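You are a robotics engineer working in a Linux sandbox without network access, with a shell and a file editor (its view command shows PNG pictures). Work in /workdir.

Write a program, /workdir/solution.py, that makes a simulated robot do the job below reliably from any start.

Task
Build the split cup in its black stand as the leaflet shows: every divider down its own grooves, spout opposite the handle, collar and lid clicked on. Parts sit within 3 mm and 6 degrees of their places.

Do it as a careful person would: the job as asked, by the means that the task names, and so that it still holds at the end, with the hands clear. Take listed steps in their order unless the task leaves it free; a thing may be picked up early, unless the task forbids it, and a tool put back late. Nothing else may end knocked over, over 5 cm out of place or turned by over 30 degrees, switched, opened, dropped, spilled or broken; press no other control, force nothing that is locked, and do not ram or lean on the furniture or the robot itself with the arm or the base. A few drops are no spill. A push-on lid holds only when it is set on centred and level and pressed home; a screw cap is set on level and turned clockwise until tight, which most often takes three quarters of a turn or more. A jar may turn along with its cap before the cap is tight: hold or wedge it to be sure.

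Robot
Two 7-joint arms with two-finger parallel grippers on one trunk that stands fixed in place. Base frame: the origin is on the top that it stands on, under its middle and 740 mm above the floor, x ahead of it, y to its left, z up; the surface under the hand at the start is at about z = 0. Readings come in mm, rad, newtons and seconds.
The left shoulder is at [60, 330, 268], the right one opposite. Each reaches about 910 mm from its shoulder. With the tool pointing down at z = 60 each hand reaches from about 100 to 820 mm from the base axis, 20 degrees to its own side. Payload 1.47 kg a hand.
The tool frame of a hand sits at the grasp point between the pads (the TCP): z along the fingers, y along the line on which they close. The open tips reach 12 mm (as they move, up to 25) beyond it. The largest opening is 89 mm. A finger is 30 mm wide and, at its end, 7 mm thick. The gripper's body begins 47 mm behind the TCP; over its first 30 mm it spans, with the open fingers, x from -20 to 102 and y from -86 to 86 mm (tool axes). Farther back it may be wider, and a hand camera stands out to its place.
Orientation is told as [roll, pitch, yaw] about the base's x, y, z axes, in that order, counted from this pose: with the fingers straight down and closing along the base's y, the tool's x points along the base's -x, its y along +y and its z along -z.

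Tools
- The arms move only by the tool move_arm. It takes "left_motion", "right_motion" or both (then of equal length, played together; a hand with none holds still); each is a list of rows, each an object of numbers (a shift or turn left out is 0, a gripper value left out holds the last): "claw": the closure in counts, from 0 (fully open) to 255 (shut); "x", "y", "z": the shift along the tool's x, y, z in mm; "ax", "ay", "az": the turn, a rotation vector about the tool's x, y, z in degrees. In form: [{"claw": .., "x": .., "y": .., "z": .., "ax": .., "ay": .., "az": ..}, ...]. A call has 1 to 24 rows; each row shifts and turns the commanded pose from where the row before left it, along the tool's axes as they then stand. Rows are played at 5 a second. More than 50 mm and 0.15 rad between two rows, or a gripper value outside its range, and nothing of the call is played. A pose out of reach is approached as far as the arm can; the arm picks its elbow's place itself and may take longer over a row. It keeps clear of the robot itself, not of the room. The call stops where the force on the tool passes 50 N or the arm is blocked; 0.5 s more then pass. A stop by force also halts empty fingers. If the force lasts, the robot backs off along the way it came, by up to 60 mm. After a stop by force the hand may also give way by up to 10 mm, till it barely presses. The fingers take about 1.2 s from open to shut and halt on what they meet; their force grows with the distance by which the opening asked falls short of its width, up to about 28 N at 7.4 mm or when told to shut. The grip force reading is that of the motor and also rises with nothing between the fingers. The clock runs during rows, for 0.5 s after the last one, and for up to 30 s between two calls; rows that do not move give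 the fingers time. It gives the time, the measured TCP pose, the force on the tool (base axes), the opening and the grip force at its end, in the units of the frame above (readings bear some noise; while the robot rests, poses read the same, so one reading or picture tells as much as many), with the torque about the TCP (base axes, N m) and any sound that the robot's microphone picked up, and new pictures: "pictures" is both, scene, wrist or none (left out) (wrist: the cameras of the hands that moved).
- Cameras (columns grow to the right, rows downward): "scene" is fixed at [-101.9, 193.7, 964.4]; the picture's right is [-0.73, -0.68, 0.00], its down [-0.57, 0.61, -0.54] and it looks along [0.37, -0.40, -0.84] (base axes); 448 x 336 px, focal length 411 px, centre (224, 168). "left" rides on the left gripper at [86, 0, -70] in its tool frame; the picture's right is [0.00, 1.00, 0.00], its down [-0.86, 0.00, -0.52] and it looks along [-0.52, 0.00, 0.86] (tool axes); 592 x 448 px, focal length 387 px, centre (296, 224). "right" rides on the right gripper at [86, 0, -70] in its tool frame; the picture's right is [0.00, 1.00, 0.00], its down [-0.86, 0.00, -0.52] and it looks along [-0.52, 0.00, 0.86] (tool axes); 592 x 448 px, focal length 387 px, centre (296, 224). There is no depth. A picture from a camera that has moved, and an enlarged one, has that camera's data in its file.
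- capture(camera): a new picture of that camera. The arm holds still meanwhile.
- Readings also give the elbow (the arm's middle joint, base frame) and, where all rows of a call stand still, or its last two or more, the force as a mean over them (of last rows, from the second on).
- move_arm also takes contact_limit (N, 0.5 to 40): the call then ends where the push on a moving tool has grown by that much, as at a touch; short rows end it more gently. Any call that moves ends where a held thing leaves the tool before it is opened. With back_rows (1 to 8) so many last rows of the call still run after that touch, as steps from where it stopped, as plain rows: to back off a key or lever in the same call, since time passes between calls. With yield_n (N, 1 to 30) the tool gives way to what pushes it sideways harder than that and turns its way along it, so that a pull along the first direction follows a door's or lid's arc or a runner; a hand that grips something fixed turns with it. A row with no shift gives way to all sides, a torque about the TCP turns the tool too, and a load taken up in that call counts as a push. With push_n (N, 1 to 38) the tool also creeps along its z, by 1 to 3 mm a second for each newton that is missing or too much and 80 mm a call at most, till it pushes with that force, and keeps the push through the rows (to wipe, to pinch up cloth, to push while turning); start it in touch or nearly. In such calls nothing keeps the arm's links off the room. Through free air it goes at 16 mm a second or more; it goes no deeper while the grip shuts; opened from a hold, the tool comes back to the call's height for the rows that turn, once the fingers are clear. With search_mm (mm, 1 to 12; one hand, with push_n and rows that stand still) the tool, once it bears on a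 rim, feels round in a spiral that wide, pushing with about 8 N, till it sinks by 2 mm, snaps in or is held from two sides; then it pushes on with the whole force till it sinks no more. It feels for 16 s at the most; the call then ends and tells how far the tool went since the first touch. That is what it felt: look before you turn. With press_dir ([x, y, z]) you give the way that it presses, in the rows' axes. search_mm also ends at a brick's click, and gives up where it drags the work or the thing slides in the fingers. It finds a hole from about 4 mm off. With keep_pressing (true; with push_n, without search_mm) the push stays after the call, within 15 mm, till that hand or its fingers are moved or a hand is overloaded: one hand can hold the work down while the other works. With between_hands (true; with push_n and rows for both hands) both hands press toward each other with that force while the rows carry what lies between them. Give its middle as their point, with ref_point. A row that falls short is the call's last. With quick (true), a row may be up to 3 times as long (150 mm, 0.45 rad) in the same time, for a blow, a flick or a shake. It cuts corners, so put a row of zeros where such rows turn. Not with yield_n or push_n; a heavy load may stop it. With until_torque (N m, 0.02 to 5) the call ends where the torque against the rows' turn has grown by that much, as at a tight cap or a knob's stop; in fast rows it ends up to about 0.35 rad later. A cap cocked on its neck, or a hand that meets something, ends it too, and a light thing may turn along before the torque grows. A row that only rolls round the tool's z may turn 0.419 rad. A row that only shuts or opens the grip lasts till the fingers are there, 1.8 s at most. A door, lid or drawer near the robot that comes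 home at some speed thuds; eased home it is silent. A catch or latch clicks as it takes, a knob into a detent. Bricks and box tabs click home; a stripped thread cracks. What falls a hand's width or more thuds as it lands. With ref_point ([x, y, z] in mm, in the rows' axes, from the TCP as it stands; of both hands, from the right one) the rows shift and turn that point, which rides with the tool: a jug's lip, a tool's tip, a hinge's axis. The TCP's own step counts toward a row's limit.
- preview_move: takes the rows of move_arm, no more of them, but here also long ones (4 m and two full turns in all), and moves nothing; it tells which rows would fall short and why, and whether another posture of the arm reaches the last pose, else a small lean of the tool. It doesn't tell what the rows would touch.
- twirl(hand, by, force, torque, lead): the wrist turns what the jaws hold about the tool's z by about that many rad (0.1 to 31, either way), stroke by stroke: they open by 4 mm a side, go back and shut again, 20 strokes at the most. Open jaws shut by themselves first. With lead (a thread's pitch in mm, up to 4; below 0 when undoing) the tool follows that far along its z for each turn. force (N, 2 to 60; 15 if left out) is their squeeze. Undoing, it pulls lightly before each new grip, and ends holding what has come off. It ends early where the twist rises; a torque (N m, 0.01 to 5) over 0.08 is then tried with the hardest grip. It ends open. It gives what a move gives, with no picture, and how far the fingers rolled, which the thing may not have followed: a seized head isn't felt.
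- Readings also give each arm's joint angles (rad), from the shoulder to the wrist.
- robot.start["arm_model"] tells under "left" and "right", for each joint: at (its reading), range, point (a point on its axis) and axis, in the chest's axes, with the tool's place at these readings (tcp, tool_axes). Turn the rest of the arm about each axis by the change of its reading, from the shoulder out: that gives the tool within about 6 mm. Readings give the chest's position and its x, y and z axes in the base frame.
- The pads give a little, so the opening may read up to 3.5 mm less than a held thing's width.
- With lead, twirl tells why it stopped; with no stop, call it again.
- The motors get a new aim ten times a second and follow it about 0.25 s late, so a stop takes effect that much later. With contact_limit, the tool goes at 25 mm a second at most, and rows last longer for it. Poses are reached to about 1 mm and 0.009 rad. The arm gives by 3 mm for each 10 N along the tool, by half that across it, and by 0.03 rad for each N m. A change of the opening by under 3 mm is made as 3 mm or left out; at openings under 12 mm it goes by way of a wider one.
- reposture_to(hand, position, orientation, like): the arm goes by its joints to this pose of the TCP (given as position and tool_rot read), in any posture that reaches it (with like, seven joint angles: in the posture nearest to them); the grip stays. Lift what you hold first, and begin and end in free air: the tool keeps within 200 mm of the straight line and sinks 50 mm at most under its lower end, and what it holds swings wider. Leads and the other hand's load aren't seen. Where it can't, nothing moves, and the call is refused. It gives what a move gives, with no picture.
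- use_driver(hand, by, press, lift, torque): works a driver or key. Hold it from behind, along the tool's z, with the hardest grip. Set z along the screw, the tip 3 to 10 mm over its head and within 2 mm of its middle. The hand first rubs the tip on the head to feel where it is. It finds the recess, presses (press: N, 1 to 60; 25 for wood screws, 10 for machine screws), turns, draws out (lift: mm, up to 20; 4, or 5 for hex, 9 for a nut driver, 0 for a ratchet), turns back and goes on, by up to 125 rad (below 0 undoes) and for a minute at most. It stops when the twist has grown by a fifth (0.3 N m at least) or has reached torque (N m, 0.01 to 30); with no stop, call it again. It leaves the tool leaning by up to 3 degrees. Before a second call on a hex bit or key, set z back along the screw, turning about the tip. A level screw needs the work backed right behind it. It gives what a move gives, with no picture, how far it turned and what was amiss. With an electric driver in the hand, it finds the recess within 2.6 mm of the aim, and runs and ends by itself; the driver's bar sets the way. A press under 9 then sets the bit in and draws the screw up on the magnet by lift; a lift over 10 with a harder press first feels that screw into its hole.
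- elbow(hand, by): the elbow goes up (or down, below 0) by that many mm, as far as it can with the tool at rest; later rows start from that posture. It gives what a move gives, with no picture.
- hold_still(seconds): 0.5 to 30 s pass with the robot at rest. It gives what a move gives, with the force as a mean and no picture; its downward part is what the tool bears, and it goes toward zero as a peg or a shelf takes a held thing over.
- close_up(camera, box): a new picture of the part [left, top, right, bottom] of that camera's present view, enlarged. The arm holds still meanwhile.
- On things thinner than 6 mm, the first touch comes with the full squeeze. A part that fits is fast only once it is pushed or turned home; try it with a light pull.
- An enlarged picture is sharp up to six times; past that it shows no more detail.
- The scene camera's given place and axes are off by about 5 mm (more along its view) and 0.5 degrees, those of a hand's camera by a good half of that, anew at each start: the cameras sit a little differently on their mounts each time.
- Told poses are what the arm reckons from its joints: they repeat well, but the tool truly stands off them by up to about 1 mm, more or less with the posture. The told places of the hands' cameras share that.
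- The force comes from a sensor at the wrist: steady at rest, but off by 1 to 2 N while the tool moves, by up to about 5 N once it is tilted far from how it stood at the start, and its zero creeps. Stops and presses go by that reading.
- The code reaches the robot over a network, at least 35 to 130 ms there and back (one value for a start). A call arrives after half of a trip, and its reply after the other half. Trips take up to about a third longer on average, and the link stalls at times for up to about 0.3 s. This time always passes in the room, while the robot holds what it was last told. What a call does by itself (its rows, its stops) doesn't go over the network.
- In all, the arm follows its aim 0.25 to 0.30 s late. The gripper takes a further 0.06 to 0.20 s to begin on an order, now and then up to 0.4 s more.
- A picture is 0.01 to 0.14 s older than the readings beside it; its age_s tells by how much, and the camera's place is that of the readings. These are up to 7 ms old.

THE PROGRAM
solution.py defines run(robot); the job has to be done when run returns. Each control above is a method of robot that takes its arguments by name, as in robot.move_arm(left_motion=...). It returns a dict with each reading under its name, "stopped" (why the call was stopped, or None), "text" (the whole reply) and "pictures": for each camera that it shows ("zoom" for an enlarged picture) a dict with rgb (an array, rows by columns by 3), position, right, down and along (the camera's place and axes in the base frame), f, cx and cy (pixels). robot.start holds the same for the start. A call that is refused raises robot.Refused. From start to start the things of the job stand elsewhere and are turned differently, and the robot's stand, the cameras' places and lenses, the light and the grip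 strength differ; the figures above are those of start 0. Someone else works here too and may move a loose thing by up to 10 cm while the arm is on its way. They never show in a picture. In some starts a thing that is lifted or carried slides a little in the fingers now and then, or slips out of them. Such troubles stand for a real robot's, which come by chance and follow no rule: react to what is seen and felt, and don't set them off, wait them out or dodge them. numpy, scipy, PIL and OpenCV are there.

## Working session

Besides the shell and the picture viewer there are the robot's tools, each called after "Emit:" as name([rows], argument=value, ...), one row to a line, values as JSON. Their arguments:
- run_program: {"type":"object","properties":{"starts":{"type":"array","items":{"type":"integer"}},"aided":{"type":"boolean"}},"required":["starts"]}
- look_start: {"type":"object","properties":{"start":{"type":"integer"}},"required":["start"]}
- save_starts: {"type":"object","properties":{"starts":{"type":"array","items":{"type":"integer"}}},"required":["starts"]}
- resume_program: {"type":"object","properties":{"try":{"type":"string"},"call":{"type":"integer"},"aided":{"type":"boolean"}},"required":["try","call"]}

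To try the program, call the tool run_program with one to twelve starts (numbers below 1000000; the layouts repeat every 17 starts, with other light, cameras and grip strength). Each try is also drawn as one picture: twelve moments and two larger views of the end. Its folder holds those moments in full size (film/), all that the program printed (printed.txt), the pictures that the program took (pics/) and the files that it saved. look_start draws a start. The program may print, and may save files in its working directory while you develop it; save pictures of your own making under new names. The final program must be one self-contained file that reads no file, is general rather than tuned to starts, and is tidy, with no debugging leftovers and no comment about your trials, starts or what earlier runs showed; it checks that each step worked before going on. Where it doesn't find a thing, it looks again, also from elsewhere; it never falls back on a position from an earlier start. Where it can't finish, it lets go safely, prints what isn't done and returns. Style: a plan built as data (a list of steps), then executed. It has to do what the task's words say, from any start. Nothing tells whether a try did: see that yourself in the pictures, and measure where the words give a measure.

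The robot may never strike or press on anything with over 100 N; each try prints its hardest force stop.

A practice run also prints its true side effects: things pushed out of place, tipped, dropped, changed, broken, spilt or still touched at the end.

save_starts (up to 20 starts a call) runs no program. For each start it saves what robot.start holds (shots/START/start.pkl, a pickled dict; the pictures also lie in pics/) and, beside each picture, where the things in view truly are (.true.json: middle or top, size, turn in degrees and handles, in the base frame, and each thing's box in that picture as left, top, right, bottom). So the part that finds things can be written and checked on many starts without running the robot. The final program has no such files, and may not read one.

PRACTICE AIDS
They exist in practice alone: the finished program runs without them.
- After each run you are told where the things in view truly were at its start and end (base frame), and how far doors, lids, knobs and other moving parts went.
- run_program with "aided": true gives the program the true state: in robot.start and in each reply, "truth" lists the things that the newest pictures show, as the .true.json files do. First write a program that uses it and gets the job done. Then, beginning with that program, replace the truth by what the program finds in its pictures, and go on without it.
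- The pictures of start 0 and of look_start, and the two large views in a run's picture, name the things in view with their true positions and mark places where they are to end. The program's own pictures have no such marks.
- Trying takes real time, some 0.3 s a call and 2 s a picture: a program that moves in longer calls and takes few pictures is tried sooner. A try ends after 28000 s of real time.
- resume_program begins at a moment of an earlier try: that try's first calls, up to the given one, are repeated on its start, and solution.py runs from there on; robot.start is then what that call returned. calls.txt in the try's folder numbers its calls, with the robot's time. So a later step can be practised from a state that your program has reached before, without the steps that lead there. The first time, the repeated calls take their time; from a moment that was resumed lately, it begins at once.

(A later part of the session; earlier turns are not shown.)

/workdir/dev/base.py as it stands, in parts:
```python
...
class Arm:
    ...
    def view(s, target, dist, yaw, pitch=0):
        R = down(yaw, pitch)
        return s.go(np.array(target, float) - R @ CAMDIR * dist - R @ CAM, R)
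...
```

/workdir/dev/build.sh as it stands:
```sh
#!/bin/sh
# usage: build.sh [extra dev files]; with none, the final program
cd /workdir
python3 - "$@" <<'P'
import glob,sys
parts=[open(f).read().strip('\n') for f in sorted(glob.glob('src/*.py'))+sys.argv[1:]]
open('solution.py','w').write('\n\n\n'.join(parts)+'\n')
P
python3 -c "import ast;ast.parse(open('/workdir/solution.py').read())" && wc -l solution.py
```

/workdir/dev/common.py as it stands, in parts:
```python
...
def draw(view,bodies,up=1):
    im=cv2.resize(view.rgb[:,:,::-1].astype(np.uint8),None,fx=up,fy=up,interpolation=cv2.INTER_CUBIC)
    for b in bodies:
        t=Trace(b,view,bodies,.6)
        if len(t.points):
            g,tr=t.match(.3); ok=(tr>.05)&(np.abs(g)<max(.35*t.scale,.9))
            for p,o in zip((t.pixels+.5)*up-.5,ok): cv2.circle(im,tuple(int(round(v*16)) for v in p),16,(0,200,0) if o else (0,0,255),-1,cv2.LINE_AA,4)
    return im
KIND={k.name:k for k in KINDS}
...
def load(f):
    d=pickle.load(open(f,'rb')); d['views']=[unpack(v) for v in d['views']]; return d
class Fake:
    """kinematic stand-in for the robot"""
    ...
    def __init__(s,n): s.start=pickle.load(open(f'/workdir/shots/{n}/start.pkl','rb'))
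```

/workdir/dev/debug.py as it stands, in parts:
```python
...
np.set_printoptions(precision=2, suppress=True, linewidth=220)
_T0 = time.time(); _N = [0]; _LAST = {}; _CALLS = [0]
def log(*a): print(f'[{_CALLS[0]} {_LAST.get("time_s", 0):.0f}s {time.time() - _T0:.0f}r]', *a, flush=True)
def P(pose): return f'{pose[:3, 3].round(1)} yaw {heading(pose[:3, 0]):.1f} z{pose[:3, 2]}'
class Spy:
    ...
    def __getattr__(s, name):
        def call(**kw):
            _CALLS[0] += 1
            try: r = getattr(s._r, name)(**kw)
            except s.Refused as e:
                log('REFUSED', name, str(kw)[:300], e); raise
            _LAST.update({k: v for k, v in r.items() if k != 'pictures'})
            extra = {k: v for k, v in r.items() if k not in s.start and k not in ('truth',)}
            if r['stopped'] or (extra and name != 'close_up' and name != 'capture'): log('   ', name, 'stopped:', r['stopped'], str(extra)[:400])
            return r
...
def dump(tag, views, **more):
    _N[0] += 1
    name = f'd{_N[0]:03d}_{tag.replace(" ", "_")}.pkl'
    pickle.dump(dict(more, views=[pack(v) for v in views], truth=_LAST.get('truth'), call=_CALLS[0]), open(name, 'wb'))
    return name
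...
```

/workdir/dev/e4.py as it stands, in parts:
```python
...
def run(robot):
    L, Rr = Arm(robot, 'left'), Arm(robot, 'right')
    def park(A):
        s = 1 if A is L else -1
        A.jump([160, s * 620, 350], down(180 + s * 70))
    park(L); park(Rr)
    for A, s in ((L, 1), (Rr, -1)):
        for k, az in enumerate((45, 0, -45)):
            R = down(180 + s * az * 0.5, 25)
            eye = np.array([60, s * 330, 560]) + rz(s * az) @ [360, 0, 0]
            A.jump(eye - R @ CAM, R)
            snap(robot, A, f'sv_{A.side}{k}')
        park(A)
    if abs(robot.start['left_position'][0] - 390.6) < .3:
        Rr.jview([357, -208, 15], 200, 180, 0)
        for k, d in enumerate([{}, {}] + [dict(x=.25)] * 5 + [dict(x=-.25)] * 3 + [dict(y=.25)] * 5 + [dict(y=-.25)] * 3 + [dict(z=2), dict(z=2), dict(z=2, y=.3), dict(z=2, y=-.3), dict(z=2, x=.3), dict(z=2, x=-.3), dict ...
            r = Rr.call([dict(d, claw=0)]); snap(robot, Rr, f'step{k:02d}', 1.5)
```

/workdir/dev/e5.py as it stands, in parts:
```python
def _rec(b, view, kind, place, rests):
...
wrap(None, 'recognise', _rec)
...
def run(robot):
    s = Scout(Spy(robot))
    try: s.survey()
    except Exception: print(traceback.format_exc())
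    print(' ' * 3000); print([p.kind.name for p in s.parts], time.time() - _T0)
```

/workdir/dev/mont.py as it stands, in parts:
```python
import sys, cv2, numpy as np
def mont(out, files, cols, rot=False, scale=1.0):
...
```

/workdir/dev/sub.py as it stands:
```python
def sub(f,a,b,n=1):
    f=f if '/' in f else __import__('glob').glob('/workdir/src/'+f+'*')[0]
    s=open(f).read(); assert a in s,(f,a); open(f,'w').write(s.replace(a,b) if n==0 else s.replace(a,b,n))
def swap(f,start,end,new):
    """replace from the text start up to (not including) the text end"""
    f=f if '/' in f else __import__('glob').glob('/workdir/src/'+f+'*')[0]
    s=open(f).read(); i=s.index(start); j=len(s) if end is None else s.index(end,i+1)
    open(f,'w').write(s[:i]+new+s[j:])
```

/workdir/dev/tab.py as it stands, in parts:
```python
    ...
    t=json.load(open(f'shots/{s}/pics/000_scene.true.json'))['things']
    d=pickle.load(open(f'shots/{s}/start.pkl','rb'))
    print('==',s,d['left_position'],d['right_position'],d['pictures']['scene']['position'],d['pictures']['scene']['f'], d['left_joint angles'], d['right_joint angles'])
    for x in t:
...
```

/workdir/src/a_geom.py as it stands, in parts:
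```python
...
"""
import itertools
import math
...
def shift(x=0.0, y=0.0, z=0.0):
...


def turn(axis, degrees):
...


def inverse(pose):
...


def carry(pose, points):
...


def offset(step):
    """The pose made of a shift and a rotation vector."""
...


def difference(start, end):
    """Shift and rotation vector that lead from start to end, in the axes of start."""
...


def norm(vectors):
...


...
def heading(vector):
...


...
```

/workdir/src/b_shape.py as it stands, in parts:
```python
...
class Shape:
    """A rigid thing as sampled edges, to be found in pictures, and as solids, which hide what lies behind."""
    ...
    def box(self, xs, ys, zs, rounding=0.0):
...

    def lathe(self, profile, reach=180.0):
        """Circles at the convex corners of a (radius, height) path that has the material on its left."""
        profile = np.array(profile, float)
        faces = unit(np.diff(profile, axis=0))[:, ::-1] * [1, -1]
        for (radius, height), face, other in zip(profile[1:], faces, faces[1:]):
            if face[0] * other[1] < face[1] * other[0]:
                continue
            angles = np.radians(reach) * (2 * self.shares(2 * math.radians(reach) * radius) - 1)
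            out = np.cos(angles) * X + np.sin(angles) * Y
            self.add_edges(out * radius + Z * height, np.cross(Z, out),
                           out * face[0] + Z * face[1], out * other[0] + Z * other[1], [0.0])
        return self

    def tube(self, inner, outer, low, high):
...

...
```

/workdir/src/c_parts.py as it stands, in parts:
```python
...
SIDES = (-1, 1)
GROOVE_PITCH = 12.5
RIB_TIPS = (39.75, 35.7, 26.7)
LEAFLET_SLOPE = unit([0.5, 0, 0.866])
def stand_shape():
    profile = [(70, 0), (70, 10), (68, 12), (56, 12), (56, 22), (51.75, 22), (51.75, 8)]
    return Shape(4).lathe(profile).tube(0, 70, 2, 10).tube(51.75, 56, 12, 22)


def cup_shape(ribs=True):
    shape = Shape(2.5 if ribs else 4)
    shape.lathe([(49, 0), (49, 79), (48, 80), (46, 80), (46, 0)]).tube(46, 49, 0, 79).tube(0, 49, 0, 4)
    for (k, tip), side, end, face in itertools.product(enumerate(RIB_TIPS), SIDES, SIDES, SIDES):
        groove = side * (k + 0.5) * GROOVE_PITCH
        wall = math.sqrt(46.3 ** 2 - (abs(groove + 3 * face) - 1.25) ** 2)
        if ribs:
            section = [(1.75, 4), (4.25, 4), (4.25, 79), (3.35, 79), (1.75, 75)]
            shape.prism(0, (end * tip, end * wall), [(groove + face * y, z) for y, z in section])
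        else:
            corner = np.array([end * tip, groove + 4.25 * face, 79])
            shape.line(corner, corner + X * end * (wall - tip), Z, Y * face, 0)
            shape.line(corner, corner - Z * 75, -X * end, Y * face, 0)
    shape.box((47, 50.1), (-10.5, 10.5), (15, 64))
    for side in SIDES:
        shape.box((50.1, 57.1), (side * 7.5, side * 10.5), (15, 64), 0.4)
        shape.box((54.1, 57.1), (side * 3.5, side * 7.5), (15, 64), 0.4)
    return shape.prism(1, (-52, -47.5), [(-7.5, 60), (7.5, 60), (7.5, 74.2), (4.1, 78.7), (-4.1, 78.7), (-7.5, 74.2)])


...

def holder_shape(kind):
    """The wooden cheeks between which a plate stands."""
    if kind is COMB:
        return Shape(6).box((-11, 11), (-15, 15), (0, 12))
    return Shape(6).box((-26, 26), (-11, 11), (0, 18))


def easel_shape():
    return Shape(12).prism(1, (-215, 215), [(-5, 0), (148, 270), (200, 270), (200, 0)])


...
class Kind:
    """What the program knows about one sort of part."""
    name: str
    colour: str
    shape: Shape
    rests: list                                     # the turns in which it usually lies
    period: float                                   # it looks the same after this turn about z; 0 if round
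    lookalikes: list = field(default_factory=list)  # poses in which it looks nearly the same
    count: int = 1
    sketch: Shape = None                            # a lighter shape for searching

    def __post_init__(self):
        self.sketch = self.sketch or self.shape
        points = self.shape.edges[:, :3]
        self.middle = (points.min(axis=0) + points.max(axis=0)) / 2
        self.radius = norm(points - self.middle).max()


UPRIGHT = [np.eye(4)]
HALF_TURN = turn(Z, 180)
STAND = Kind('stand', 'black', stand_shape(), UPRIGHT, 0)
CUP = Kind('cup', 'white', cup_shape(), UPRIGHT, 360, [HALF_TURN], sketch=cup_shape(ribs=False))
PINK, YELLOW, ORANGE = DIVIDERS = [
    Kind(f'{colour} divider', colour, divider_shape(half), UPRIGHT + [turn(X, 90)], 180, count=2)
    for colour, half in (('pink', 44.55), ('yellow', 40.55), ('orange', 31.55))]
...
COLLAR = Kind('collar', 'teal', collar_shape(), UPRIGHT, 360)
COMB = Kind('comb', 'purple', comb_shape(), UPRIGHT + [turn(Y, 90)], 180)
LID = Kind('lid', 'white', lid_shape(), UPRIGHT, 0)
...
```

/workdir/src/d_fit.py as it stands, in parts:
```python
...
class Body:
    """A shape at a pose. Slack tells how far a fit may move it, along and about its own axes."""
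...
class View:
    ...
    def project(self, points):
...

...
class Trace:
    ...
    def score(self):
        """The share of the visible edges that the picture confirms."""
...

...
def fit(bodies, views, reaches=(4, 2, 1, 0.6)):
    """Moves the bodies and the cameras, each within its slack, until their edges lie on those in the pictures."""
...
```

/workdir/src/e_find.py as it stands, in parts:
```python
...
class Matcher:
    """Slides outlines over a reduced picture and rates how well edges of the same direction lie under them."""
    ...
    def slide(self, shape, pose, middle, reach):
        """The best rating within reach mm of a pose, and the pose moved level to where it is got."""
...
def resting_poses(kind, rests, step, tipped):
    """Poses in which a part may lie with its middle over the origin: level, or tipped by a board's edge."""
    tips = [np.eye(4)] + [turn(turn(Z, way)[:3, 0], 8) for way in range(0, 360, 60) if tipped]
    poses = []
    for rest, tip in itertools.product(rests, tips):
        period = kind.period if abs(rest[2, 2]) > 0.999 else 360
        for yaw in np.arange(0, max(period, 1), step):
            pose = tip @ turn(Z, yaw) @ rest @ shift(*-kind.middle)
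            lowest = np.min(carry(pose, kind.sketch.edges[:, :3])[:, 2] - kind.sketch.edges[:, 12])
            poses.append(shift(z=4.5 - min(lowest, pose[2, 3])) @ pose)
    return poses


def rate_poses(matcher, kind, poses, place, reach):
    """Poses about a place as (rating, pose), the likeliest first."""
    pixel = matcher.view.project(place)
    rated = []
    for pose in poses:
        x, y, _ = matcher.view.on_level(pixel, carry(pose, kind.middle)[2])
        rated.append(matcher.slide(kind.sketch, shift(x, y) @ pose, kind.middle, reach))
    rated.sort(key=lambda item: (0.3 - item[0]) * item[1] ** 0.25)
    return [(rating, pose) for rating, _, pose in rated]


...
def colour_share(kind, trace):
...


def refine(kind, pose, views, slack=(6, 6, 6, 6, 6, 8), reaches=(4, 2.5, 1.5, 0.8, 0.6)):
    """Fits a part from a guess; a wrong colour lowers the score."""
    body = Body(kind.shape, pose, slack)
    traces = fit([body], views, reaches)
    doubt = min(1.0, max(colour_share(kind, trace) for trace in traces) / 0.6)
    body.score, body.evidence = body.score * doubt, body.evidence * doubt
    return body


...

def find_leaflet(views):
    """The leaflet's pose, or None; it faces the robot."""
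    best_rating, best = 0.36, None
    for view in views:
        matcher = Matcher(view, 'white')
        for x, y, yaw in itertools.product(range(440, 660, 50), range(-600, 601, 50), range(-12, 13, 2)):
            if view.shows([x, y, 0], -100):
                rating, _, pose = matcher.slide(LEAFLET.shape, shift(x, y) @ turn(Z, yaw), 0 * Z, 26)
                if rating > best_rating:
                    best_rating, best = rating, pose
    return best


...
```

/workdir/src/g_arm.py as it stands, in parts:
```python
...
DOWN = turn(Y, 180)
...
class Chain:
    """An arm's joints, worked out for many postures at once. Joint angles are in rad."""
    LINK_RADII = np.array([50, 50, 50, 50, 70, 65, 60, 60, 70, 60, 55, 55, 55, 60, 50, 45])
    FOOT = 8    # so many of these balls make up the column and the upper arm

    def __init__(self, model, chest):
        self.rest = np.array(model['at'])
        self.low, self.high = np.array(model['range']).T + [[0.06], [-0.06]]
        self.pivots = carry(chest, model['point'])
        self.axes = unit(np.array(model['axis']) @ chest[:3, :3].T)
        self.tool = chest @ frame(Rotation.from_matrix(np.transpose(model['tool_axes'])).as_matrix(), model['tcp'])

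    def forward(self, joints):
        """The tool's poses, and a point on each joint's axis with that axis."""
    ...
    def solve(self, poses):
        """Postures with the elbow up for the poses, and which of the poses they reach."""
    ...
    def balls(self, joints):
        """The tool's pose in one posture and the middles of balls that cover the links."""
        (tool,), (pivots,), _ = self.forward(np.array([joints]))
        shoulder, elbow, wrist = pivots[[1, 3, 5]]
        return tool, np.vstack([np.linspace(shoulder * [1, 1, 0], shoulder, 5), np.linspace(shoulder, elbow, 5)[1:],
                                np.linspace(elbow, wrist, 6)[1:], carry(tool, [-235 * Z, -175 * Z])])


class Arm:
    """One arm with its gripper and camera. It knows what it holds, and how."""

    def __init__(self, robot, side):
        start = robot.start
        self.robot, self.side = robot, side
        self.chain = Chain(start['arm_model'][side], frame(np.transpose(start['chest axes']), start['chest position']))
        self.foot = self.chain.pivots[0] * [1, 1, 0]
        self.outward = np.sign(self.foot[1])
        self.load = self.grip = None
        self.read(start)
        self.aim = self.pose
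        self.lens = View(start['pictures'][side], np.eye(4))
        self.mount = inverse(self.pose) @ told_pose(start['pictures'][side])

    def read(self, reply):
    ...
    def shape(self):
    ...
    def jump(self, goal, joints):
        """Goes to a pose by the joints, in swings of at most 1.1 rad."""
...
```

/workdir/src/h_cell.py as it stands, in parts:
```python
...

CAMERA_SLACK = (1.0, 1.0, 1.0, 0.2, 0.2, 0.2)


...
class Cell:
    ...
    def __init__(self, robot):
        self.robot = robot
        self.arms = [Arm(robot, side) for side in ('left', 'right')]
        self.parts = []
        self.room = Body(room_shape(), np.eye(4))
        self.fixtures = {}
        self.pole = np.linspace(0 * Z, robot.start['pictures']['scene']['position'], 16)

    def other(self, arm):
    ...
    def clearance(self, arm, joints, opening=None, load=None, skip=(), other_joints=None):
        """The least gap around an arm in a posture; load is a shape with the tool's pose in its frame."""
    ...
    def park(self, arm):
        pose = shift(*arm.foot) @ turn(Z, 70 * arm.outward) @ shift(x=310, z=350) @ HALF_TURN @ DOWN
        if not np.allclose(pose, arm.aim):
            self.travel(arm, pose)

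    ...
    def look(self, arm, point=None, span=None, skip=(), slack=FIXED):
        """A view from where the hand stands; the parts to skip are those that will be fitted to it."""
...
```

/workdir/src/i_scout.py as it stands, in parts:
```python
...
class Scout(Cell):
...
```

View /tmp/a.png

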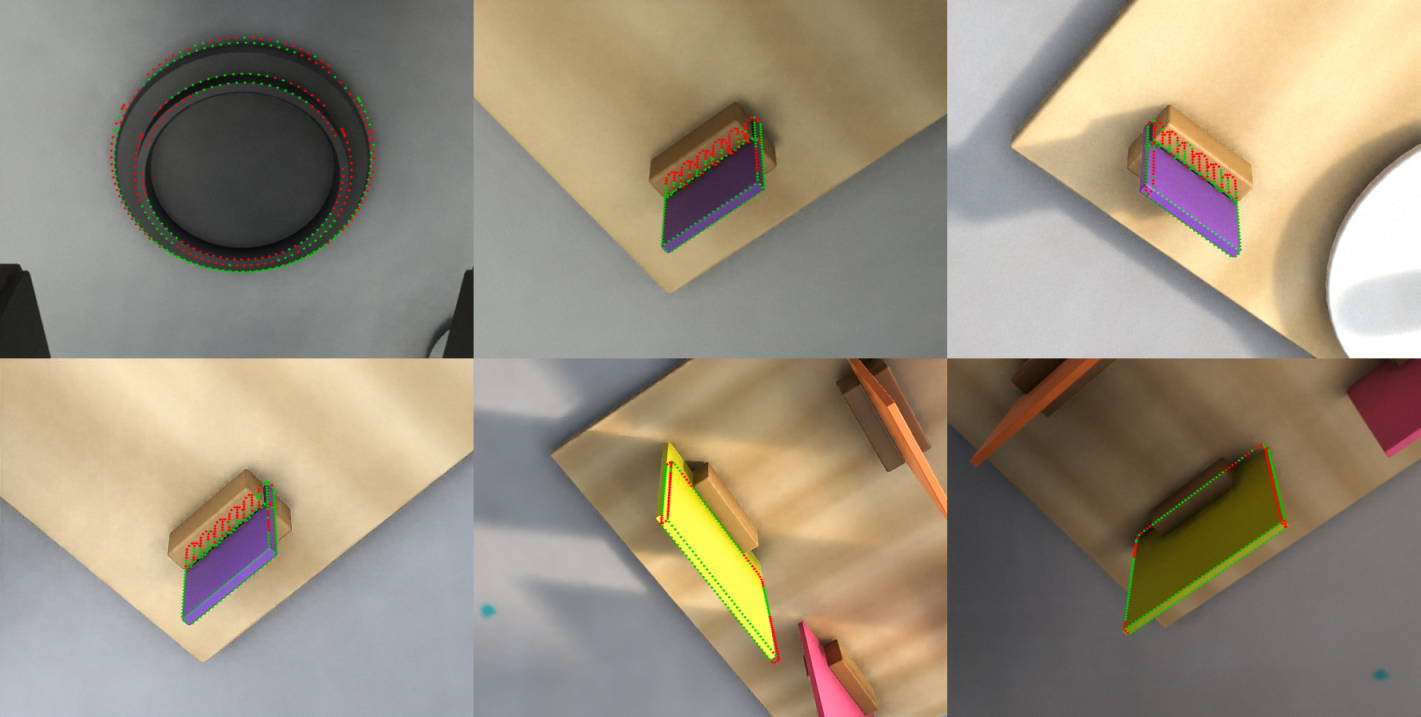

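```bash
cd /workdir && python3 - <<'E'
import pickle
for s in range(17):
    d=pickle.load(open(f'shots/{s}/start.pkl','rb')); print(s,d['left_position'],d['right_position'],d['pictures']['scene']['position'])
exec(open('dev/sub.py').read())
sub('dev/debug.py',"*a, flush=True)","*a, file=_LOG, flush=True)")
sub('dev/debug.py',"_T0 = time.time();","_LOG = open('log.txt', 'w'); _T0 = time.time();")
sub('dev/e5.py',"print(traceback.format_exc())","log(traceback.format_exc()); print(traceback.format_exc()[-150:])")
sub('dev/e5.py',"print(' ' * 3000); print([p.kind.name for p in s.parts],","print(len(s.parts),")
sub('h_',"shift(x=310, z=350)","shift(x=410, z=330)")
E
cat > dev/e6.py <<'E'
def run(robot):
    s = Scout(Spy(robot)); L, R = s.arms
    s.park(R); s.park(L)
    views = []
    for arm in (L, R):
        for z, el in ((430, 20), (560, 0)):
            eye = np.array([480, 250 * arm.outward, z]); b = heading(eye - [-40, 60, 0])
            pose = shift(*eye) @ turn(Z, b) @ turn(Y, -90 - el) @ turn(Z, -90) @ inverse(arm.mount)
            q, ok = arm.chain.solve([pose])
            if not ok[0]: log('no ik'); continue
            try: arm.jump(pose, q[0]); views.append(s.look(arm))
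            except robot.Refused: pass
        arm.jump(*(lambda p: (p, arm.chain.solve([p])[0][0]))(shift(*arm.foot) @ turn(Z, 70 * arm.outward) @ shift(x=410, z=330) @ HALF_TURN @ DOWN))
    dump('pole', views)
    if abs(robot.start['left_position'][0] - 462.7) > .5: return
    def rows(a, b, n):
        way = difference(a, b); poses = [a @ offset(way * k / n) for k in range(n + 1)]
        return [dict(zip(('x', 'y', 'z', 'ax', 'ay', 'az'), difference(p, q).tolist())) for p, q in zip(poses, poses[1:])]
    first = True
    for arm in (L, R):
        for az in (0, 45, 75):
            for tilt, yaw in ((0, 0), (0, 80), (25, 0), (25, 80)):
                if arm is R and az != 45: continue
                at = lambda r, z: shift(*R.foot) @ turn(Z, az) @ shift(x=r, z=z) @ turn(Y, tilt) @ turn(Z, 180 + (yaw if arm is R else -yaw)) @ DOWN
                p = at(300, 260); q, ok = arm.chain.solve([p])
                if not ok[0]: log('no ik', az, tilt, yaw); continue
                try: arm.jump(p, q[0])
                except robot.Refused: continue
                for z in (50, 200):
                    r = s.robot.preview_move(**{arm.side + '_motion': rows(arm.aim, at(300, z), 1) + rows(at(300, z), at(70, z), 23)})
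                    k = [v for a, v in r.items() if 'short' in a]
                    rs = range(290, 69, -10)
                    qs, oks = arm.chain.solve([at(x, z) for x in rs])
                    log('PROBE', arm.side, az, tilt, yaw, z, str(k)[:330], [(x, round(s.clearance(arm, q))) for x, q, o in zip(rs, qs, oks) if o and x % 30 == 0])
        arm.jump(*(lambda p: (p, arm.chain.solve([p])[0][0]))(shift(*arm.foot) @ turn(Z, 70 * arm.outward) @ shift(x=410, z=330) @ HALF_TURN @ DOWN))
E
dev/build.sh dev/debug.py dev/e6.py
```

```text
0 [462.7, 3.1, 345.5] [205.1, -703.4, 263.5] [-101.9  193.7  964.4]
1 [463.6, 1.4, 340.7] [401.9, -499.9, 293.1] [   42.  -1056.5   727.1]
2 [463.2, -16.6, 296.0] [219.9, -697.3, 311.7] [-217.9  240.6  855.1]
3 [452.5, 98.2, 250.6] [500.5, -376.0, 242.7] [  60.6 -167.9 1178.2]
4 [461.6, -30.3, 304.7] [425.8, -427.3, 293.7] [  -30.3 -1135.7   541.8]
5 [463.2, 1.1, 259.1] [462.3, -459.5, 341.0] [  30.2 -901.5  816.1]
6 [388.7, -46.3, 297.8] [353.6, -542.5, 260.8] [   33.7 -1080.5   725.6]
7 [356.2, 532.1, 331.2] [389.4, 39.3, 305.0] [-103.8 1012.7  542.3]
8 [462.1, 30.0, 333.5] [404.9, -503.0, 267.7] [-63.2 307.2 865.2]
9 [412.5, 483.8, 282.4] [462.2, 28.2, 277.8] [-127.  -340.6  994.2]
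10 [512.3, 17.9, 288.7] [366.6, -417.9, 325.0] [ -578.7 -1262.7  1356.1]
11 [462.2, -26.7, 325.6] [459.3, -447.2, 279.7] [-124.6   39.7 1413.9]
12 [530.7, 37.2, 257.2] [408.8, -493.3, 325.3] [ -78.  -943.4  791.5]
13 [508.6, 12.0, 309.3] [401.7, -479.9, 284.7] [-117.1 -970.7  772. ]
14 [462.4, -19.6, 280.4] [432.3, -465.8, 265.0] [-126.5 -978.   797.6]
15 [390.6, -30.3, 328.1] [192.9, -708.1, 323.0] [  -27.8 -1172.    361.3]
16 [462.6, -10.4, 250.1] [432.1, -469.0, 323.0] [  22.5  -40.3 1093.8]
1167 solution.py
```

Emit:
run_program(starts=[0,7], aided=true)

```text
start 0: the program ran to its end; ended at 71 s after 55 calls; force stops 0; side effects: none; picture: runs/010_start0/film.png
truly, at the start (base frame, mm): cup stand middle [394.0, -205.0, 11.0], turned -26.0 degrees; split cup middle [197.0, -288.0, 40.0], turned 101.0 degrees; cup divider middle [449.0, 164.0, 47.0], turned -90.0 degrees; cup divider middle [269.0, 36.0, 47.0], turned -90.0 degrees; cup divider middle [269.0, 164.0, 47.0], turned -90.0 degrees; cup divider middle [449.0, 36.0, 47.0], turned -90.0 degrees; cup divider middle [359.0, 36.0, 47.0], turned -90.0 degrees; cup divider middle [359.0, 164.0, 47.0], turned -90.0 degrees; cup handle middle [325.0, -453.0, 34.0], turned 157.0 degrees; spout comb middle [220.0, -453.0, 26.0], turned 4.0 degrees; spout collar middle [264.0, -692.0, 20.0], turned 156.0 degrees; cup lid middle [493.0, -634.0, 23.0], turned 32.0 degrees; parts board middle [335.0, -535.0, 11.0], turned -86.0 degrees; parts board middle [358.0, 100.0, 14.0], turned -90.0 degrees; split cup leaflet middle [615.0, -217.0, 133.0], turned -93.0 degrees
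truly, at the end (base frame, mm): cup stand middle [394.0, -205.0, 11.0], turned -26.0 degrees; split cup middle [197.0, -288.0, 40.0], turned 101.0 degrees; cup divider middle [449.0, 164.0, 47.0], turned -90.0 degrees; cup divider middle [269.0, 36.0, 47.0], turned -90.0 degrees; cup divider middle [269.0, 164.0, 47.0], turned -90.0 degrees; cup divider middle [449.0, 36.0, 47.0], turned -90.0 degrees; cup divider middle [359.0, 36.0, 47.0], turned -90.0 degrees; cup divider middle [359.0, 164.0, 47.0], turned -90.0 degrees; cup handle middle [325.0, -453.0, 34.0], turned 157.0 degrees; spout comb middle [220.0, -453.0, 26.0], turned 4.0 degrees; spout collar middle [264.0, -692.0, 20.0], turned 156.0 degrees; cup lid middle [493.0, -634.0, 23.0], turned 32.0 degrees; parts board middle [335.0, -535.0, 11.0], turned -86.0 degrees

start 7: the program ran to its end; ended at 21 s after 11 calls; force stops 0; side effects: none; picture: runs/010_start7/film.png
truly, at the start (base frame, mm): cup stand middle [365.0, 143.0, 11.0], turned 178.0 degrees; split cup middle [437.0, -49.0, 49.0], turned -78.0 degrees; cup divider middle [426.0, 571.0, 47.0], turned -86.0 degrees; cup divider middle [254.0, 432.0, 47.0], turned -86.0 degrees; cup divider middle [246.0, 560.0, 47.0], turned -86.0 degrees; cup divider middle [434.0, 443.0, 47.0], turned -86.0 degrees; cup divider middle [344.0, 438.0, 47.0], turned -86.0 degrees; cup divider middle [336.0, 565.0, 47.0], turned -86.0 degrees; cup handle middle [562.0, -239.0, 25.0], turned 66.0 degrees; spout comb middle [248.0, -30.0, 26.0], turned 0.0 degrees; spout collar middle [132.0, 121.0, 15.0], turned 97.0 degrees; cup lid middle [279.0, -123.0, 25.0], turned -86.0 degrees; parts board middle [339.0, 501.0, 14.0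], turned -86.0 degrees; parts board middle [358.0, -120.0, 11.0], turned -90.0 degrees; split cup leaflet middle [612.0, 203.0, 133.0], turned -89.0 degrees
truly, at the end (base frame, mm): cup stand middle [365.0, 143.0, 11.0], turned 178.0 degrees; split cup middle [437.0, -49.0, 49.0], turned -78.0 degrees; cup divider middle [426.0, 571.0, 47.0], turned -86.0 degrees; cup divider middle [254.0, 432.0, 47.0], turned -86.0 degrees; cup divider middle [246.0, 560.0, 47.0], turned -86.0 degrees; cup divider middle [434.0, 443.0, 47.0], turned -86.0 degrees; cup divider middle [344.0, 438.0, 47.0], turned -86.0 degrees; cup divider middle [336.0, 565.0, 47.0], turned -86.0 degrees; cup handle middle [562.0, -239.0, 25.0], turned 66.0 degrees; spout comb middle [248.0, -30.0, 26.0], turned 0.0 degrees; spout collar middle [132.0, 121.0, 15.0], turned 97.0 degrees; cup lid middle [279.0, -123.0, 25.0], turned -86.0 degrees; parts board middle [339.0, 501.0, 14.0], turned -86.0 degrees
```

```bash
cd /workdir && grep 'PROBE\|no ik\|REFUS' runs/010_start0/log.txt | cut -c1-420 | head -4; cat > /tmp/t1.py <<'E'
exec(open('/workdir/dev/common.py').read())
ims=[]
for s in (0,7):
    d=load(glob.glob(R+f'010_start{s}/d*pole*')[0]); cam=Fake(s).start['pictures']['scene']['position']
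    for v in d['views']:
        im=v.rgb[:,:,::-1].astype(np.uint8).copy()
        for p in v.project(np.linspace(0*Z,cam,11)): cv2.circle(im,tuple(int(x) for x in p),3,(0,0,255),-1)
        ims.append(im)
mont('/tmp/a.png',ims,4,True,scale=.7)
mont('/tmp/b.png',[f'shots/{s}/pics/000_scene.png' for s in range(1,17)],4,scale=.8)
E
python3 /tmp/t1.py
```

```text
[6 12s 8r] no ik
[10 19s 12r] no ik
[11 22s 13r] no ik 0 0 0
[11 22s 13r] no ik 0 0 80
```

View /tmp/a.png

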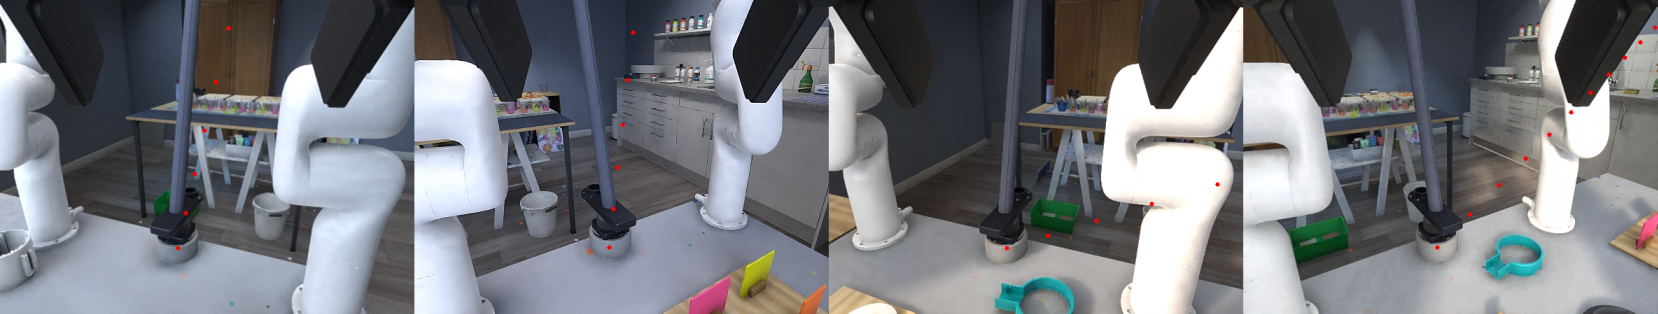

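View /tmp/b.png

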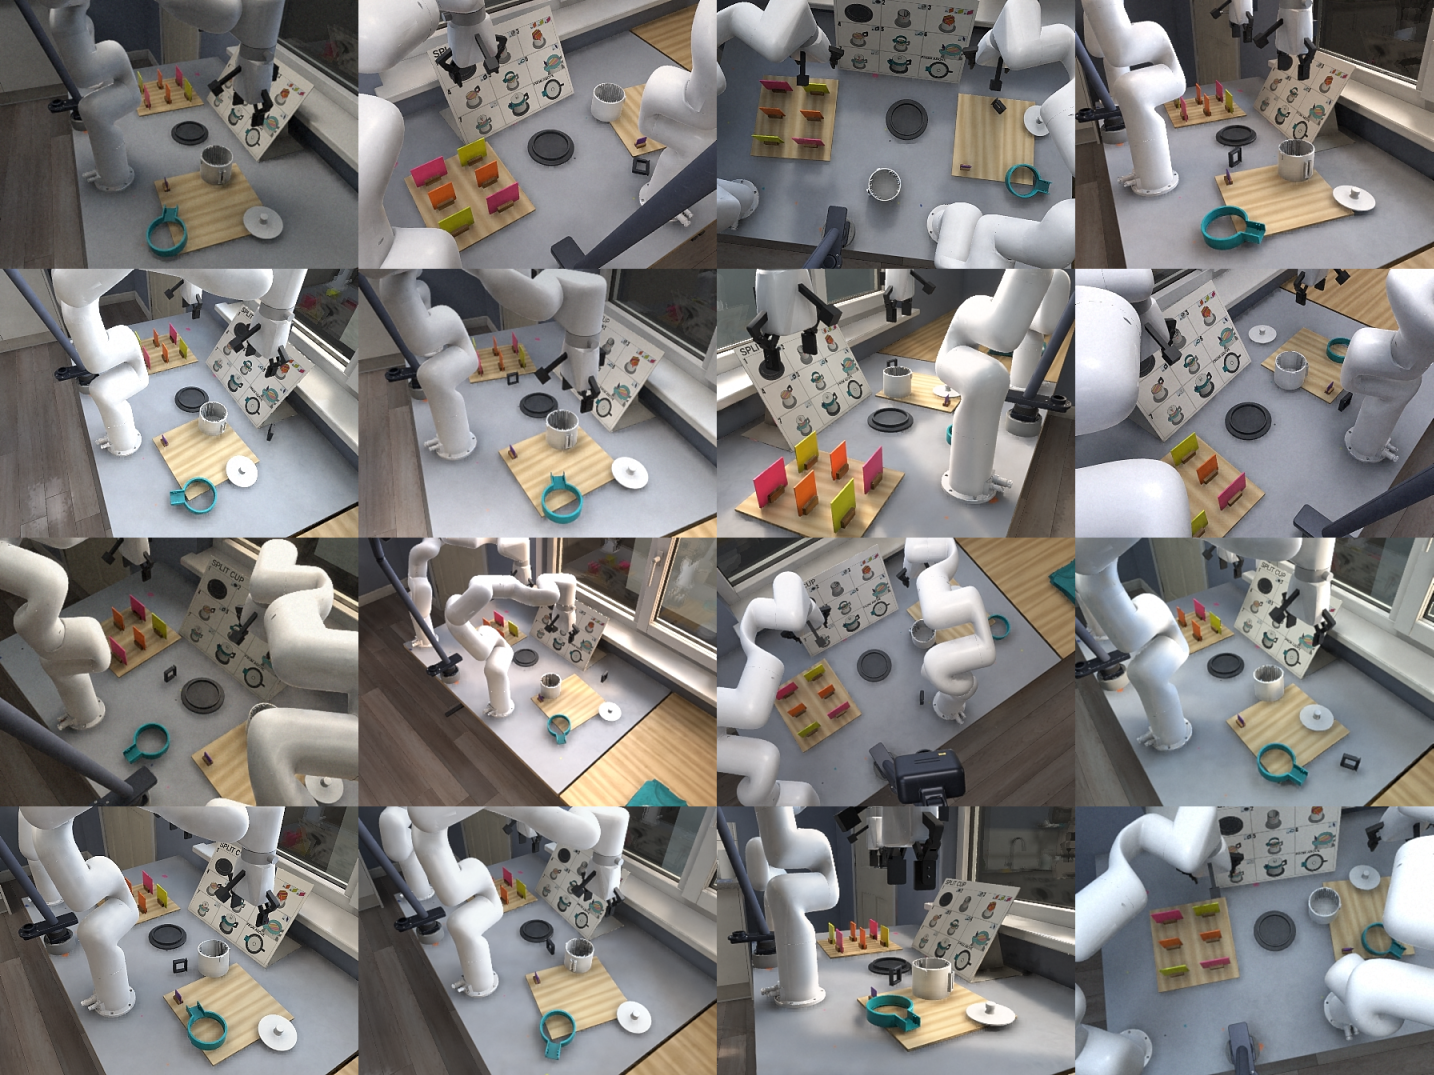

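```bash
cd /workdir && grep 'PROBE\|REFUS' runs/010_start0/log.txt | cut -c1-480 | head -3;  grep 'PROBE\|REFUS' runs/010_start0/log.txt | python3 -c "
import sys,re
for l in sys.stdin:
    if 'REFUS' in l: print(l[:120]); continue
    print(re.search(r'PROBE (\S+ \S+ \S+ \S+ \S+)',l).group(1), l[l.index('[',12):][:60].split('[(')[0], l[l.rindex('['):].strip())"
```

```text
[15 27s 17r] PROBE left 45 0 0 50 ['row 15, 16, 17, 18, 19, 20, 21, 22, 23, 24 (row 15: the arm would meet the other arm; short by 10.0 mm and 0.0 rad; no clear posture reaches the last pose from here)'] [(270, 39), (240, 39), (210, 39), (180, 39), (150, 31), (120, 1), (90, -28)]
[16 27s 17r] PROBE left 45 0 0 200 ['row 12, 13, 14, 15, 16, 17, 18, 19, 20, 21, 22, 23, 24 (row 12: the arm would meet the other arm; short by 4.0 mm and 0.0 rad; no clear posture reaches the last pose from here)'] [(270, 87), (240, 78), (210, 68), (180, 59), (150, 39), (120, 9), (90, -20)]
[18 30s 19r] PROBE left 45 0 80 50 ['row 15, 16, 17, 18, 19, 20, 21, 22, 23, 24 (row 15: the arm would meet the other arm; short by 10.0 mm and 0.0 rad; no clear posture reaches the last pose from here)'] [(270, 39), (240, 39), (210, 39), (180, 39), (150, 13), (120, -17), (90, -45)]
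left 45 0 0 50 ['row 15, 16, 17, 18, 19, 20, 21, 22, 23, 24 (row 15: the ar [(270, 39), (240, 39), (210, 39), (180, 39), (150, 31), (120, 1), (90, -28)]
left 45 0 0 200 ['row 12, 13, 14, 15, 16, 17, 18, 19, 20, 21, 22, 23, 24 (ro [(270, 87), (240, 78), (210, 68), (180, 59), (150, 39), (120, 9), (90, -20)]
left 45 0 80 50 ['row 15, 16, 17, 18, 19, 20, 21, 22, 23, 24 (row 15: the ar [(270, 39), (240, 39), (210, 39), (180, 39), (150, 13), (120, -17), (90, -45)]
left 45 0 80 200 ['row 10, 11, 12, 13, 14, 15, 16, 17, 18, 19, 20, 21, 22, 23 [(270, 87), (240, 78), (210, 52), (180, 22), (150, -8), (120, -38), (90, -66)]
left 45 25 0 50 ["row 23, 24 (row 23: the arm would meet the robot's body; s [(270, 34), (240, 34), (210, 34), (180, 34), (150, 34), (120, 34), (90, 34)]
left 45 25 0 200 ['row 17, 18, 19, 20, 21, 22, 23, 24 (row 17: the arm would  [(270, 105), (240, 99), (210, 93), (180, 84), (150, 75), (120, 53), (90, 23)]
left 45 25 80 50 ["row 18, 19, 20, 21, 22, 23, 24 (row 18: the arm would meet [(270, 18), (240, 18), (210, 18), (180, 18), (150, 18), (120, 11), (90, -19)]
left 45 25 80 200 ['row 13, 14, 15, 16, 17, 18, 19, 20, 21, 22, 23, 24 (row 13 [(270, 105), (240, 99), (210, 81), (180, 51), (150, 22), (120, -8), (90, -37)]
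left 75 0 0 50 ['row 17, 18, 19, 20, 21, 22, 23, 24 (row 17: the arm would  [(270, 36), (240, 38), (210, 36), (180, 32), (150, 23), (120, 1), (90, -28)]
left 75 0 0 200 ['row 15, 16, 17, 18, 19, 20, 21, 22, 23, 24 (row 15: the ar [(270, 53), (240, 48), (210, 43), (180, 36), (150, 33), (120, 6), (90, -24)]
left 75 0 80 50 ['row 17, 18, 19, 20, 21, 22, 23, 24 (row 17: the arm would  [(270, 39), (240, 38), (210, 36), (180, 32), (150, 13), (120, -17), (90, -45)]
left 75 0 80 200 ['row 14, 15, 16, 17, 18, 19, 20, 21, 22, 23, 24 (row 14: th [(270, 53), (240, 48), (210, 43), (180, 22), (150, -8), (120, -38), (90, -66)]
left 75 25 0 50 ["row 23, 24 (row 23: the arm would meet the robot's body; s [(270, 7), (240, 4), (210, 6), (180, 11), (150, 23), (120, 27), (90, 30)]
left 75 25 0 200 ['row 20, 21, 22, 23, 24 (row 20: the arm would meet the oth [(270, 56), (240, 50), (210, 47), (180, 41), (150, 33), (120, 30), (90, 23)]
left 75 25 80 50 ["row 19, 20, 21, 22, 23, 24 (row 19: the arm would meet the [(270, 7), (240, 4), (210, 6), (180, 11), (150, 18), (120, 11), (90, -19)]
left 75 25 80 200 ['row 18, 19, 20, 21, 22, 23, 24 (row 18: the arm would meet [(270, 56), (240, 50), (210, 47), (180, 41), (150, 22), (120, -8), (90, -37)]
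right 45 0 0 50 ['row 14, 15, 16, 17, 18, 19, 20, 21, 22, 23, 24 (row 14: jo [(270, 39), (240, 39)]
right 45 0 0 200 ["row 19, 20, 21, 22, 23, 24 (row 19: the arm would meet the [(270, 164), (240, 135), (210, 105), (180, 76), (150, 47), (120, 18), (90, -9)]
right 45 0 80 50 ['row 15, 16, 17, 18, 19, 20, 21, 22, 23, 24 (row 15: joint  [(270, 39), (240, 39)]
right 45 0 80 200 ["row 17, 18, 19, 20, 21, 22, 23, 24 (row 17: the arm would  [(270, 112), (240, 82), (210, 52), (180, 22), (150, -8), (120, -38), (90, -66)]
right 45 25 0 50 ["row 23, 24 (row 23: the arm would meet the robot's body; s [(270, 34), (240, 34), (210, 34), (180, 34), (150, 34), (120, 34)]
right 45 25 0 200 ["row 24 (row 24: the arm would meet the robot's body; short [(270, 195), (240, 166), (210, 138), (180, 111), (150, 83), (120, 53), (90, 23)]
right 45 25 80 50 ["row 19, 20, 21, 22, 23, 24 (row 19: the arm would meet the [(270, 18), (240, 18), (210, 18), (180, 18), (150, 18), (120, 11)]
right 45 25 80 200 ["row 20, 21, 22, 23, 24 (row 20: the arm would meet the rob [(270, 141), (240, 111), (210, 81), (180, 51), (150, 22), (120, -8), (90, -37)]
```

```bash
cd /workdir && python3 - <<'E'
exec(open('dev/sub.py').read())
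sub('b_','''            if face[0] * other[1] < face[1] * other[0]:
                continue
''','')
sub('b_','Circles at the convex corners','Circles at the corners')
sub('c_','profile = [(70, 0), (70, 10), (68, 12), (56, 12), (56, 22), (51.75, 22), (51.75, 8)]','profile = [(68, 0), (70, 2), (70, 10), (68, 12), (56, 12), (56, 22), (51.75, 22), (51.75, 8), (0, 8)]')
sub('c_','shape.lathe([(49, 0), (49, 79), (48, 80), (46, 80), (46, 0)]).tube(46, 49, 0, 79).tube(0, 49, 0, 4)','''shape.lathe([(48, 0), (49, 1), (49, 79), (48, 80), (46, 80), (46, 4), (0, 4)])
    shape.tube(46, 49, 0, 79).tube(0, 49, 0, 4)''')
swap('c_','def holder_shape','def easel_shape','''def holder_shape(xs, ys, height):
    """The wooden cheeks between which a plate stands."""
    return Shape(6).box((-xs, xs), (-ys, ys), (0, height))


''')
sub('c_','''    sketch: Shape = None                            # a lighter shape for searching
''','''    sketch: Shape = None                            # a lighter shape for searching
    holder: Shape = None                            # what it stands in when it is upright on the table
''')
sub('c_','''        self.radius = norm(points - self.middle).max()
''','''        self.radius = norm(points - self.middle).max()
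        self.stowed = copy.copy(self.shape)
        if self.holder:
            self.stowed.blocks = np.vstack([self.shape.blocks, self.holder.blocks])

    def in_holder(self, pose):
        return self.holder is not None and pose[2, 2] > 0.95 and pose[2, 3] < 25
''')
sub('a_','import itertools','import copy\nimport itertools')
sub('c_','''UPRIGHT + [turn(X, 90)], 180, count=2)''','''UPRIGHT + [turn(X, 90)], 180, count=2,
         holder=holder_shape(24, 9, 19))''')
sub('c_',"UPRIGHT + [turn(Y, 90)], 180)","UPRIGHT + [turn(Y, 90)], 180, holder=holder_shape(9, 17, 13))")
sub('c_',"CUP = Kind('cup', 'white', cup_shape(), UPRIGHT, 360, [HALF_TURN], sketch=cup_shape(ribs=False))","CUP = Kind('cup', 'white', cup_shape(), UPRIGHT, 360, [turn(Z, -17), turn(Z, 17), HALF_TURN], sketch=cup_shape(False))")
swap('e_','def refine','def find_leaflet','''def refine(kind, pose, views, reaches=(4, 2.5, 1.5, 0.8, 0.6)):
    """Fits a loose part from a guess; a wrong colour lowers the score."""
    body = Body(kind.stowed if kind.in_holder(pose) else kind.shape, pose, (6, 6, 4, 4, 4, 8))
    traces = fit([body], [copy.copy(view) for view in views], reaches)
    doubt = min(1.0, max(colour_share(kind, trace) for trace in traces) / 0.4)
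    body.score, body.evidence = body.score * doubt, min(body.evidence, body.evidence * doubt)
    return body


def polish(kind, body, views):
    """Fits again from lookalike and nearby poses and keeps what the pictures confirm best."""
    nudges = np.random.default_rng(0).normal(size=(3, 6)) * 2
    nearby = [shift(*kind.middle) @ offset(nudge) @ shift(*-kind.middle) for nudge in (*nudges, *-nudges)]
    for other in kind.lookalikes + (nearby if 0.3 < body.score < 0.88 else []):
        body = max(body, refine(kind, body.pose @ other, views, (2, 1, 0.6)), key=lambda fitted: fitted.evidence)
    return body


def recognise(view, kind, place, rests):
    """The best fit of a part about a place in an enlarged picture; it may lie on the table or on a board."""
    factor = min(1.0, norm(place - view.eye) / view.focal / (0.5 + 0.01 * kind.radius))
    poses = resting_poses(kind, rests, 6, kind in (CUP, COLLAR, LID))
    starts = []
    for _, pose in rate_poses(Matcher(view, kind.colour, factor), kind, poses, place, 20):
        if len(starts) < 3 and all(norm(difference(pose, other)) > 10 for other in starts):
            starts.append(pose)
    rise = (view.eye - place) / (view.eye - place)[2] * BOARD / 2
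    fits = [refine(kind, shift(*side * rise) @ pose, [view]) for pose in starts for side in SIDES]
    return polish(kind, max(fits, key=lambda body: body.evidence), [view])


''')
sub('e_','shift(z=4.5 - min','shift(z=BOARD / 2 - min')
sub('e_',"        rated.append(matcher.slide(kind.sketch, shift","        shape = kind.stowed if kind.in_holder(pose) else kind.sketch\n        rated.append(matcher.slide(shape, shift")
sub('c_','GROOVE_PITCH = 12.5\n','BOARD = 9\nGROOVE_PITCH = 12.5\n')
swap('g_','    LINK_RADII','    def __init__(self, model','''    LINK_RADII = np.array([75] * 8 + [65, 70, 70, 60, 55, 55, 55, 60, 50, 45])
    FOOT = 9    # so many of the balls with these radii make up the column and the upper arm

''')
swap('g_','        (tool,), (pivots,), _','class Arm','''        (tool,), (pivots,), (axes,) = self.forward(np.array([joints]))
        shoulder, elbow, wrist = pivots[[1, 3, 5]]
        upper, sides = np.linspace(shoulder, elbow, 4), np.array(SIDES)[:, None]
        return tool, np.vstack([
            np.linspace(shoulder * [1, 1, 0], shoulder, 5)[:4], shoulder + 42 * sides * axes[1],
            upper[1] + 35 * sides * axes[1], upper[2], elbow + 35 * sides * axes[3],
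            np.linspace(elbow, wrist, 6)[1:], carry(tool, [-235 * Z, -175 * Z])])


''')
sub('h_',"        self.pole = np.linspace(0 * Z, robot.start['pictures']['scene']['position'], 16)\n","")
sub('h_',"self.pole","MAST",0)
sub('h_',"np.full(len(MAST), 45)","np.full(len(MAST), 60)")
sub('h_',"CAMERA_SLACK = (1.0, 1.0, 1.0, 0.2, 0.2, 0.2)\n","CAMERA_SLACK = (1.0, 1.0, 1.0, 0.3, 0.3, 0.3)\nMAST = np.vstack([(0, 0, 30), (30, 0, 100), np.linspace((-20, 0, 120), (-220, 0, 520), 8)])\n")
E
cat > /tmp/t2.py <<'E'
exec(open('/workdir/dev/common.py').read())
ims=[]
for f in sorted(glob.glob(R+'00[89]*/d*rec*')):
    d=load(f); k=KIND[d['kind']]; t=time.time()
    b=recognise(d['views'][0],k,d['place'],k.rests)
    if b.score>.15: print(f[18:30],k.name,b.pose[:3,3].round(1),round(b.score,2),round(time.time()-t,1),end=' | ')
    if b.score>.3 and k in (STAND,CUP,COMB) and ('start1/' in f or 'start7' in f): ims.append(draw(d['views'][0],[b]))
mont('/tmp/a.png',ims,3,scale=.8)
E
python3 /tmp/t2.py
```

```text
start15/d002 stand [ 358.5 -208.4   -1.1] 0.87 0.5 | start15/d003 cup [ 375.8 -453.3    8.5] 0.87 3.5 | start15/d004 pink divider [430.1 159.9   9. ] 0.93 0.4 | start15/d005 pink divider [250.8  30.4   5.6] 0.92 0.5 | start15/d006 yellow divider [249.9 158.4   4.9] 0.93 0.4 | start1/d002_ stand [ 366.2 -195.3   -0.7] 0.8 0.5 | start1/d003_ stand [ 392.9 -442.     8.1] 0.15 0.2 | start1/d008_ cup [ 369.3 -425.     8.7] 0.87 3.3 | start1/d009_ pink divider [442.8 163.7   7.6] 0.99 0.4 | start1/d010_ pink divider [260.5  37.6   7.9] 0.98 0.5 | start1/d011_ yellow divider [441.   35.9   7.5] 0.97 0.4 | start1/d012_ yellow divider [260.4 166.4   5.2] 0.9 0.4 | start1/d013_ orange divider [350.2  37.3   5.7] 0.98 0.7 | start1/d014_ orange divider [352.7 164.7   7.4] 0.99 0.4 | start1/d015_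 collar [ 157.4 -598.8    6.9] 0.87 1.6 | start1/d016_ lid [ 416.6 -641.1   13.1] 0.92 0.4 | start1/d017_ comb [ 203.1 -432.3    8.4] 0.98 0.5 | start11/d002 stand [ 358.2 -178.4   -1.1] 0.87 0.5 | start11/d003 cup [ 344.5 -416.4    5.3] 0.9 2.9 | start11/d004 pink divider [448.8 163.4   8. ] 0.99 0.4 | start11/d005 pink divider [268.3  35.8   7.6] 0.97 0.4 | start11/d006 yellow divider [268.6 164.4   7.6] 0.96 0.4 | start11/d007 yellow divider [448.1  36.1   7.4] 0.98 0.4 | start11/d008 orange divider [358.3  35.8   7.8] 0.99 0.4 | start11/d009 orange divider [358.6 164.    7.6] 0.99 0.4 | start11/d010 collar [ 207.7 -686.9    4.8] 0.92 1.2 | start11/d011 lid [ 421.7 -639.2    6.9] 0.89 0.3 | start11/d012 comb [ 245.6 -486.3    8.6] 0.98 0.4 | start7/d002_ stand [365.2 143.5  -1. ] 0.86 0.4 | start7/d003_ cup [438.5 -44.9   8.5] 0.86 3.1 | start7/d004_ pink divider [422.8 569.7   6. ] 0.92 0.4 | start7/d005_ pink divider [251.5 430.9   5.7] 0.92 0.4 | start7/d006_ yellow divider [430.7 441.9   4.9] 0.93 0.4 | start7/d007_ yellow divider [243.1 554.9   2.1] 0.9 0.4 | start7/d008_ orange divider [334.1 565.4   8.6] 0.99 0.4 | start7/d009_ orange divider [342.1 437.6   8.7] 1.0 0.3 | start7/d010_ collar [130.7 140.   -0.7] 0.85 1.4 | start7/d011_ lid [ 279.  -123.3    6.5] 0.92 0.3 | start7/d012_ comb [248.8 -29.7   9.1] 1.0 0.3 | start7/d013_ comb [ 105.4 -748.4    8. ] 0.23 0.3 | start7/d014_ handle [ 562.  -239.4   -0.8] 0.97 0.5 | 
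```

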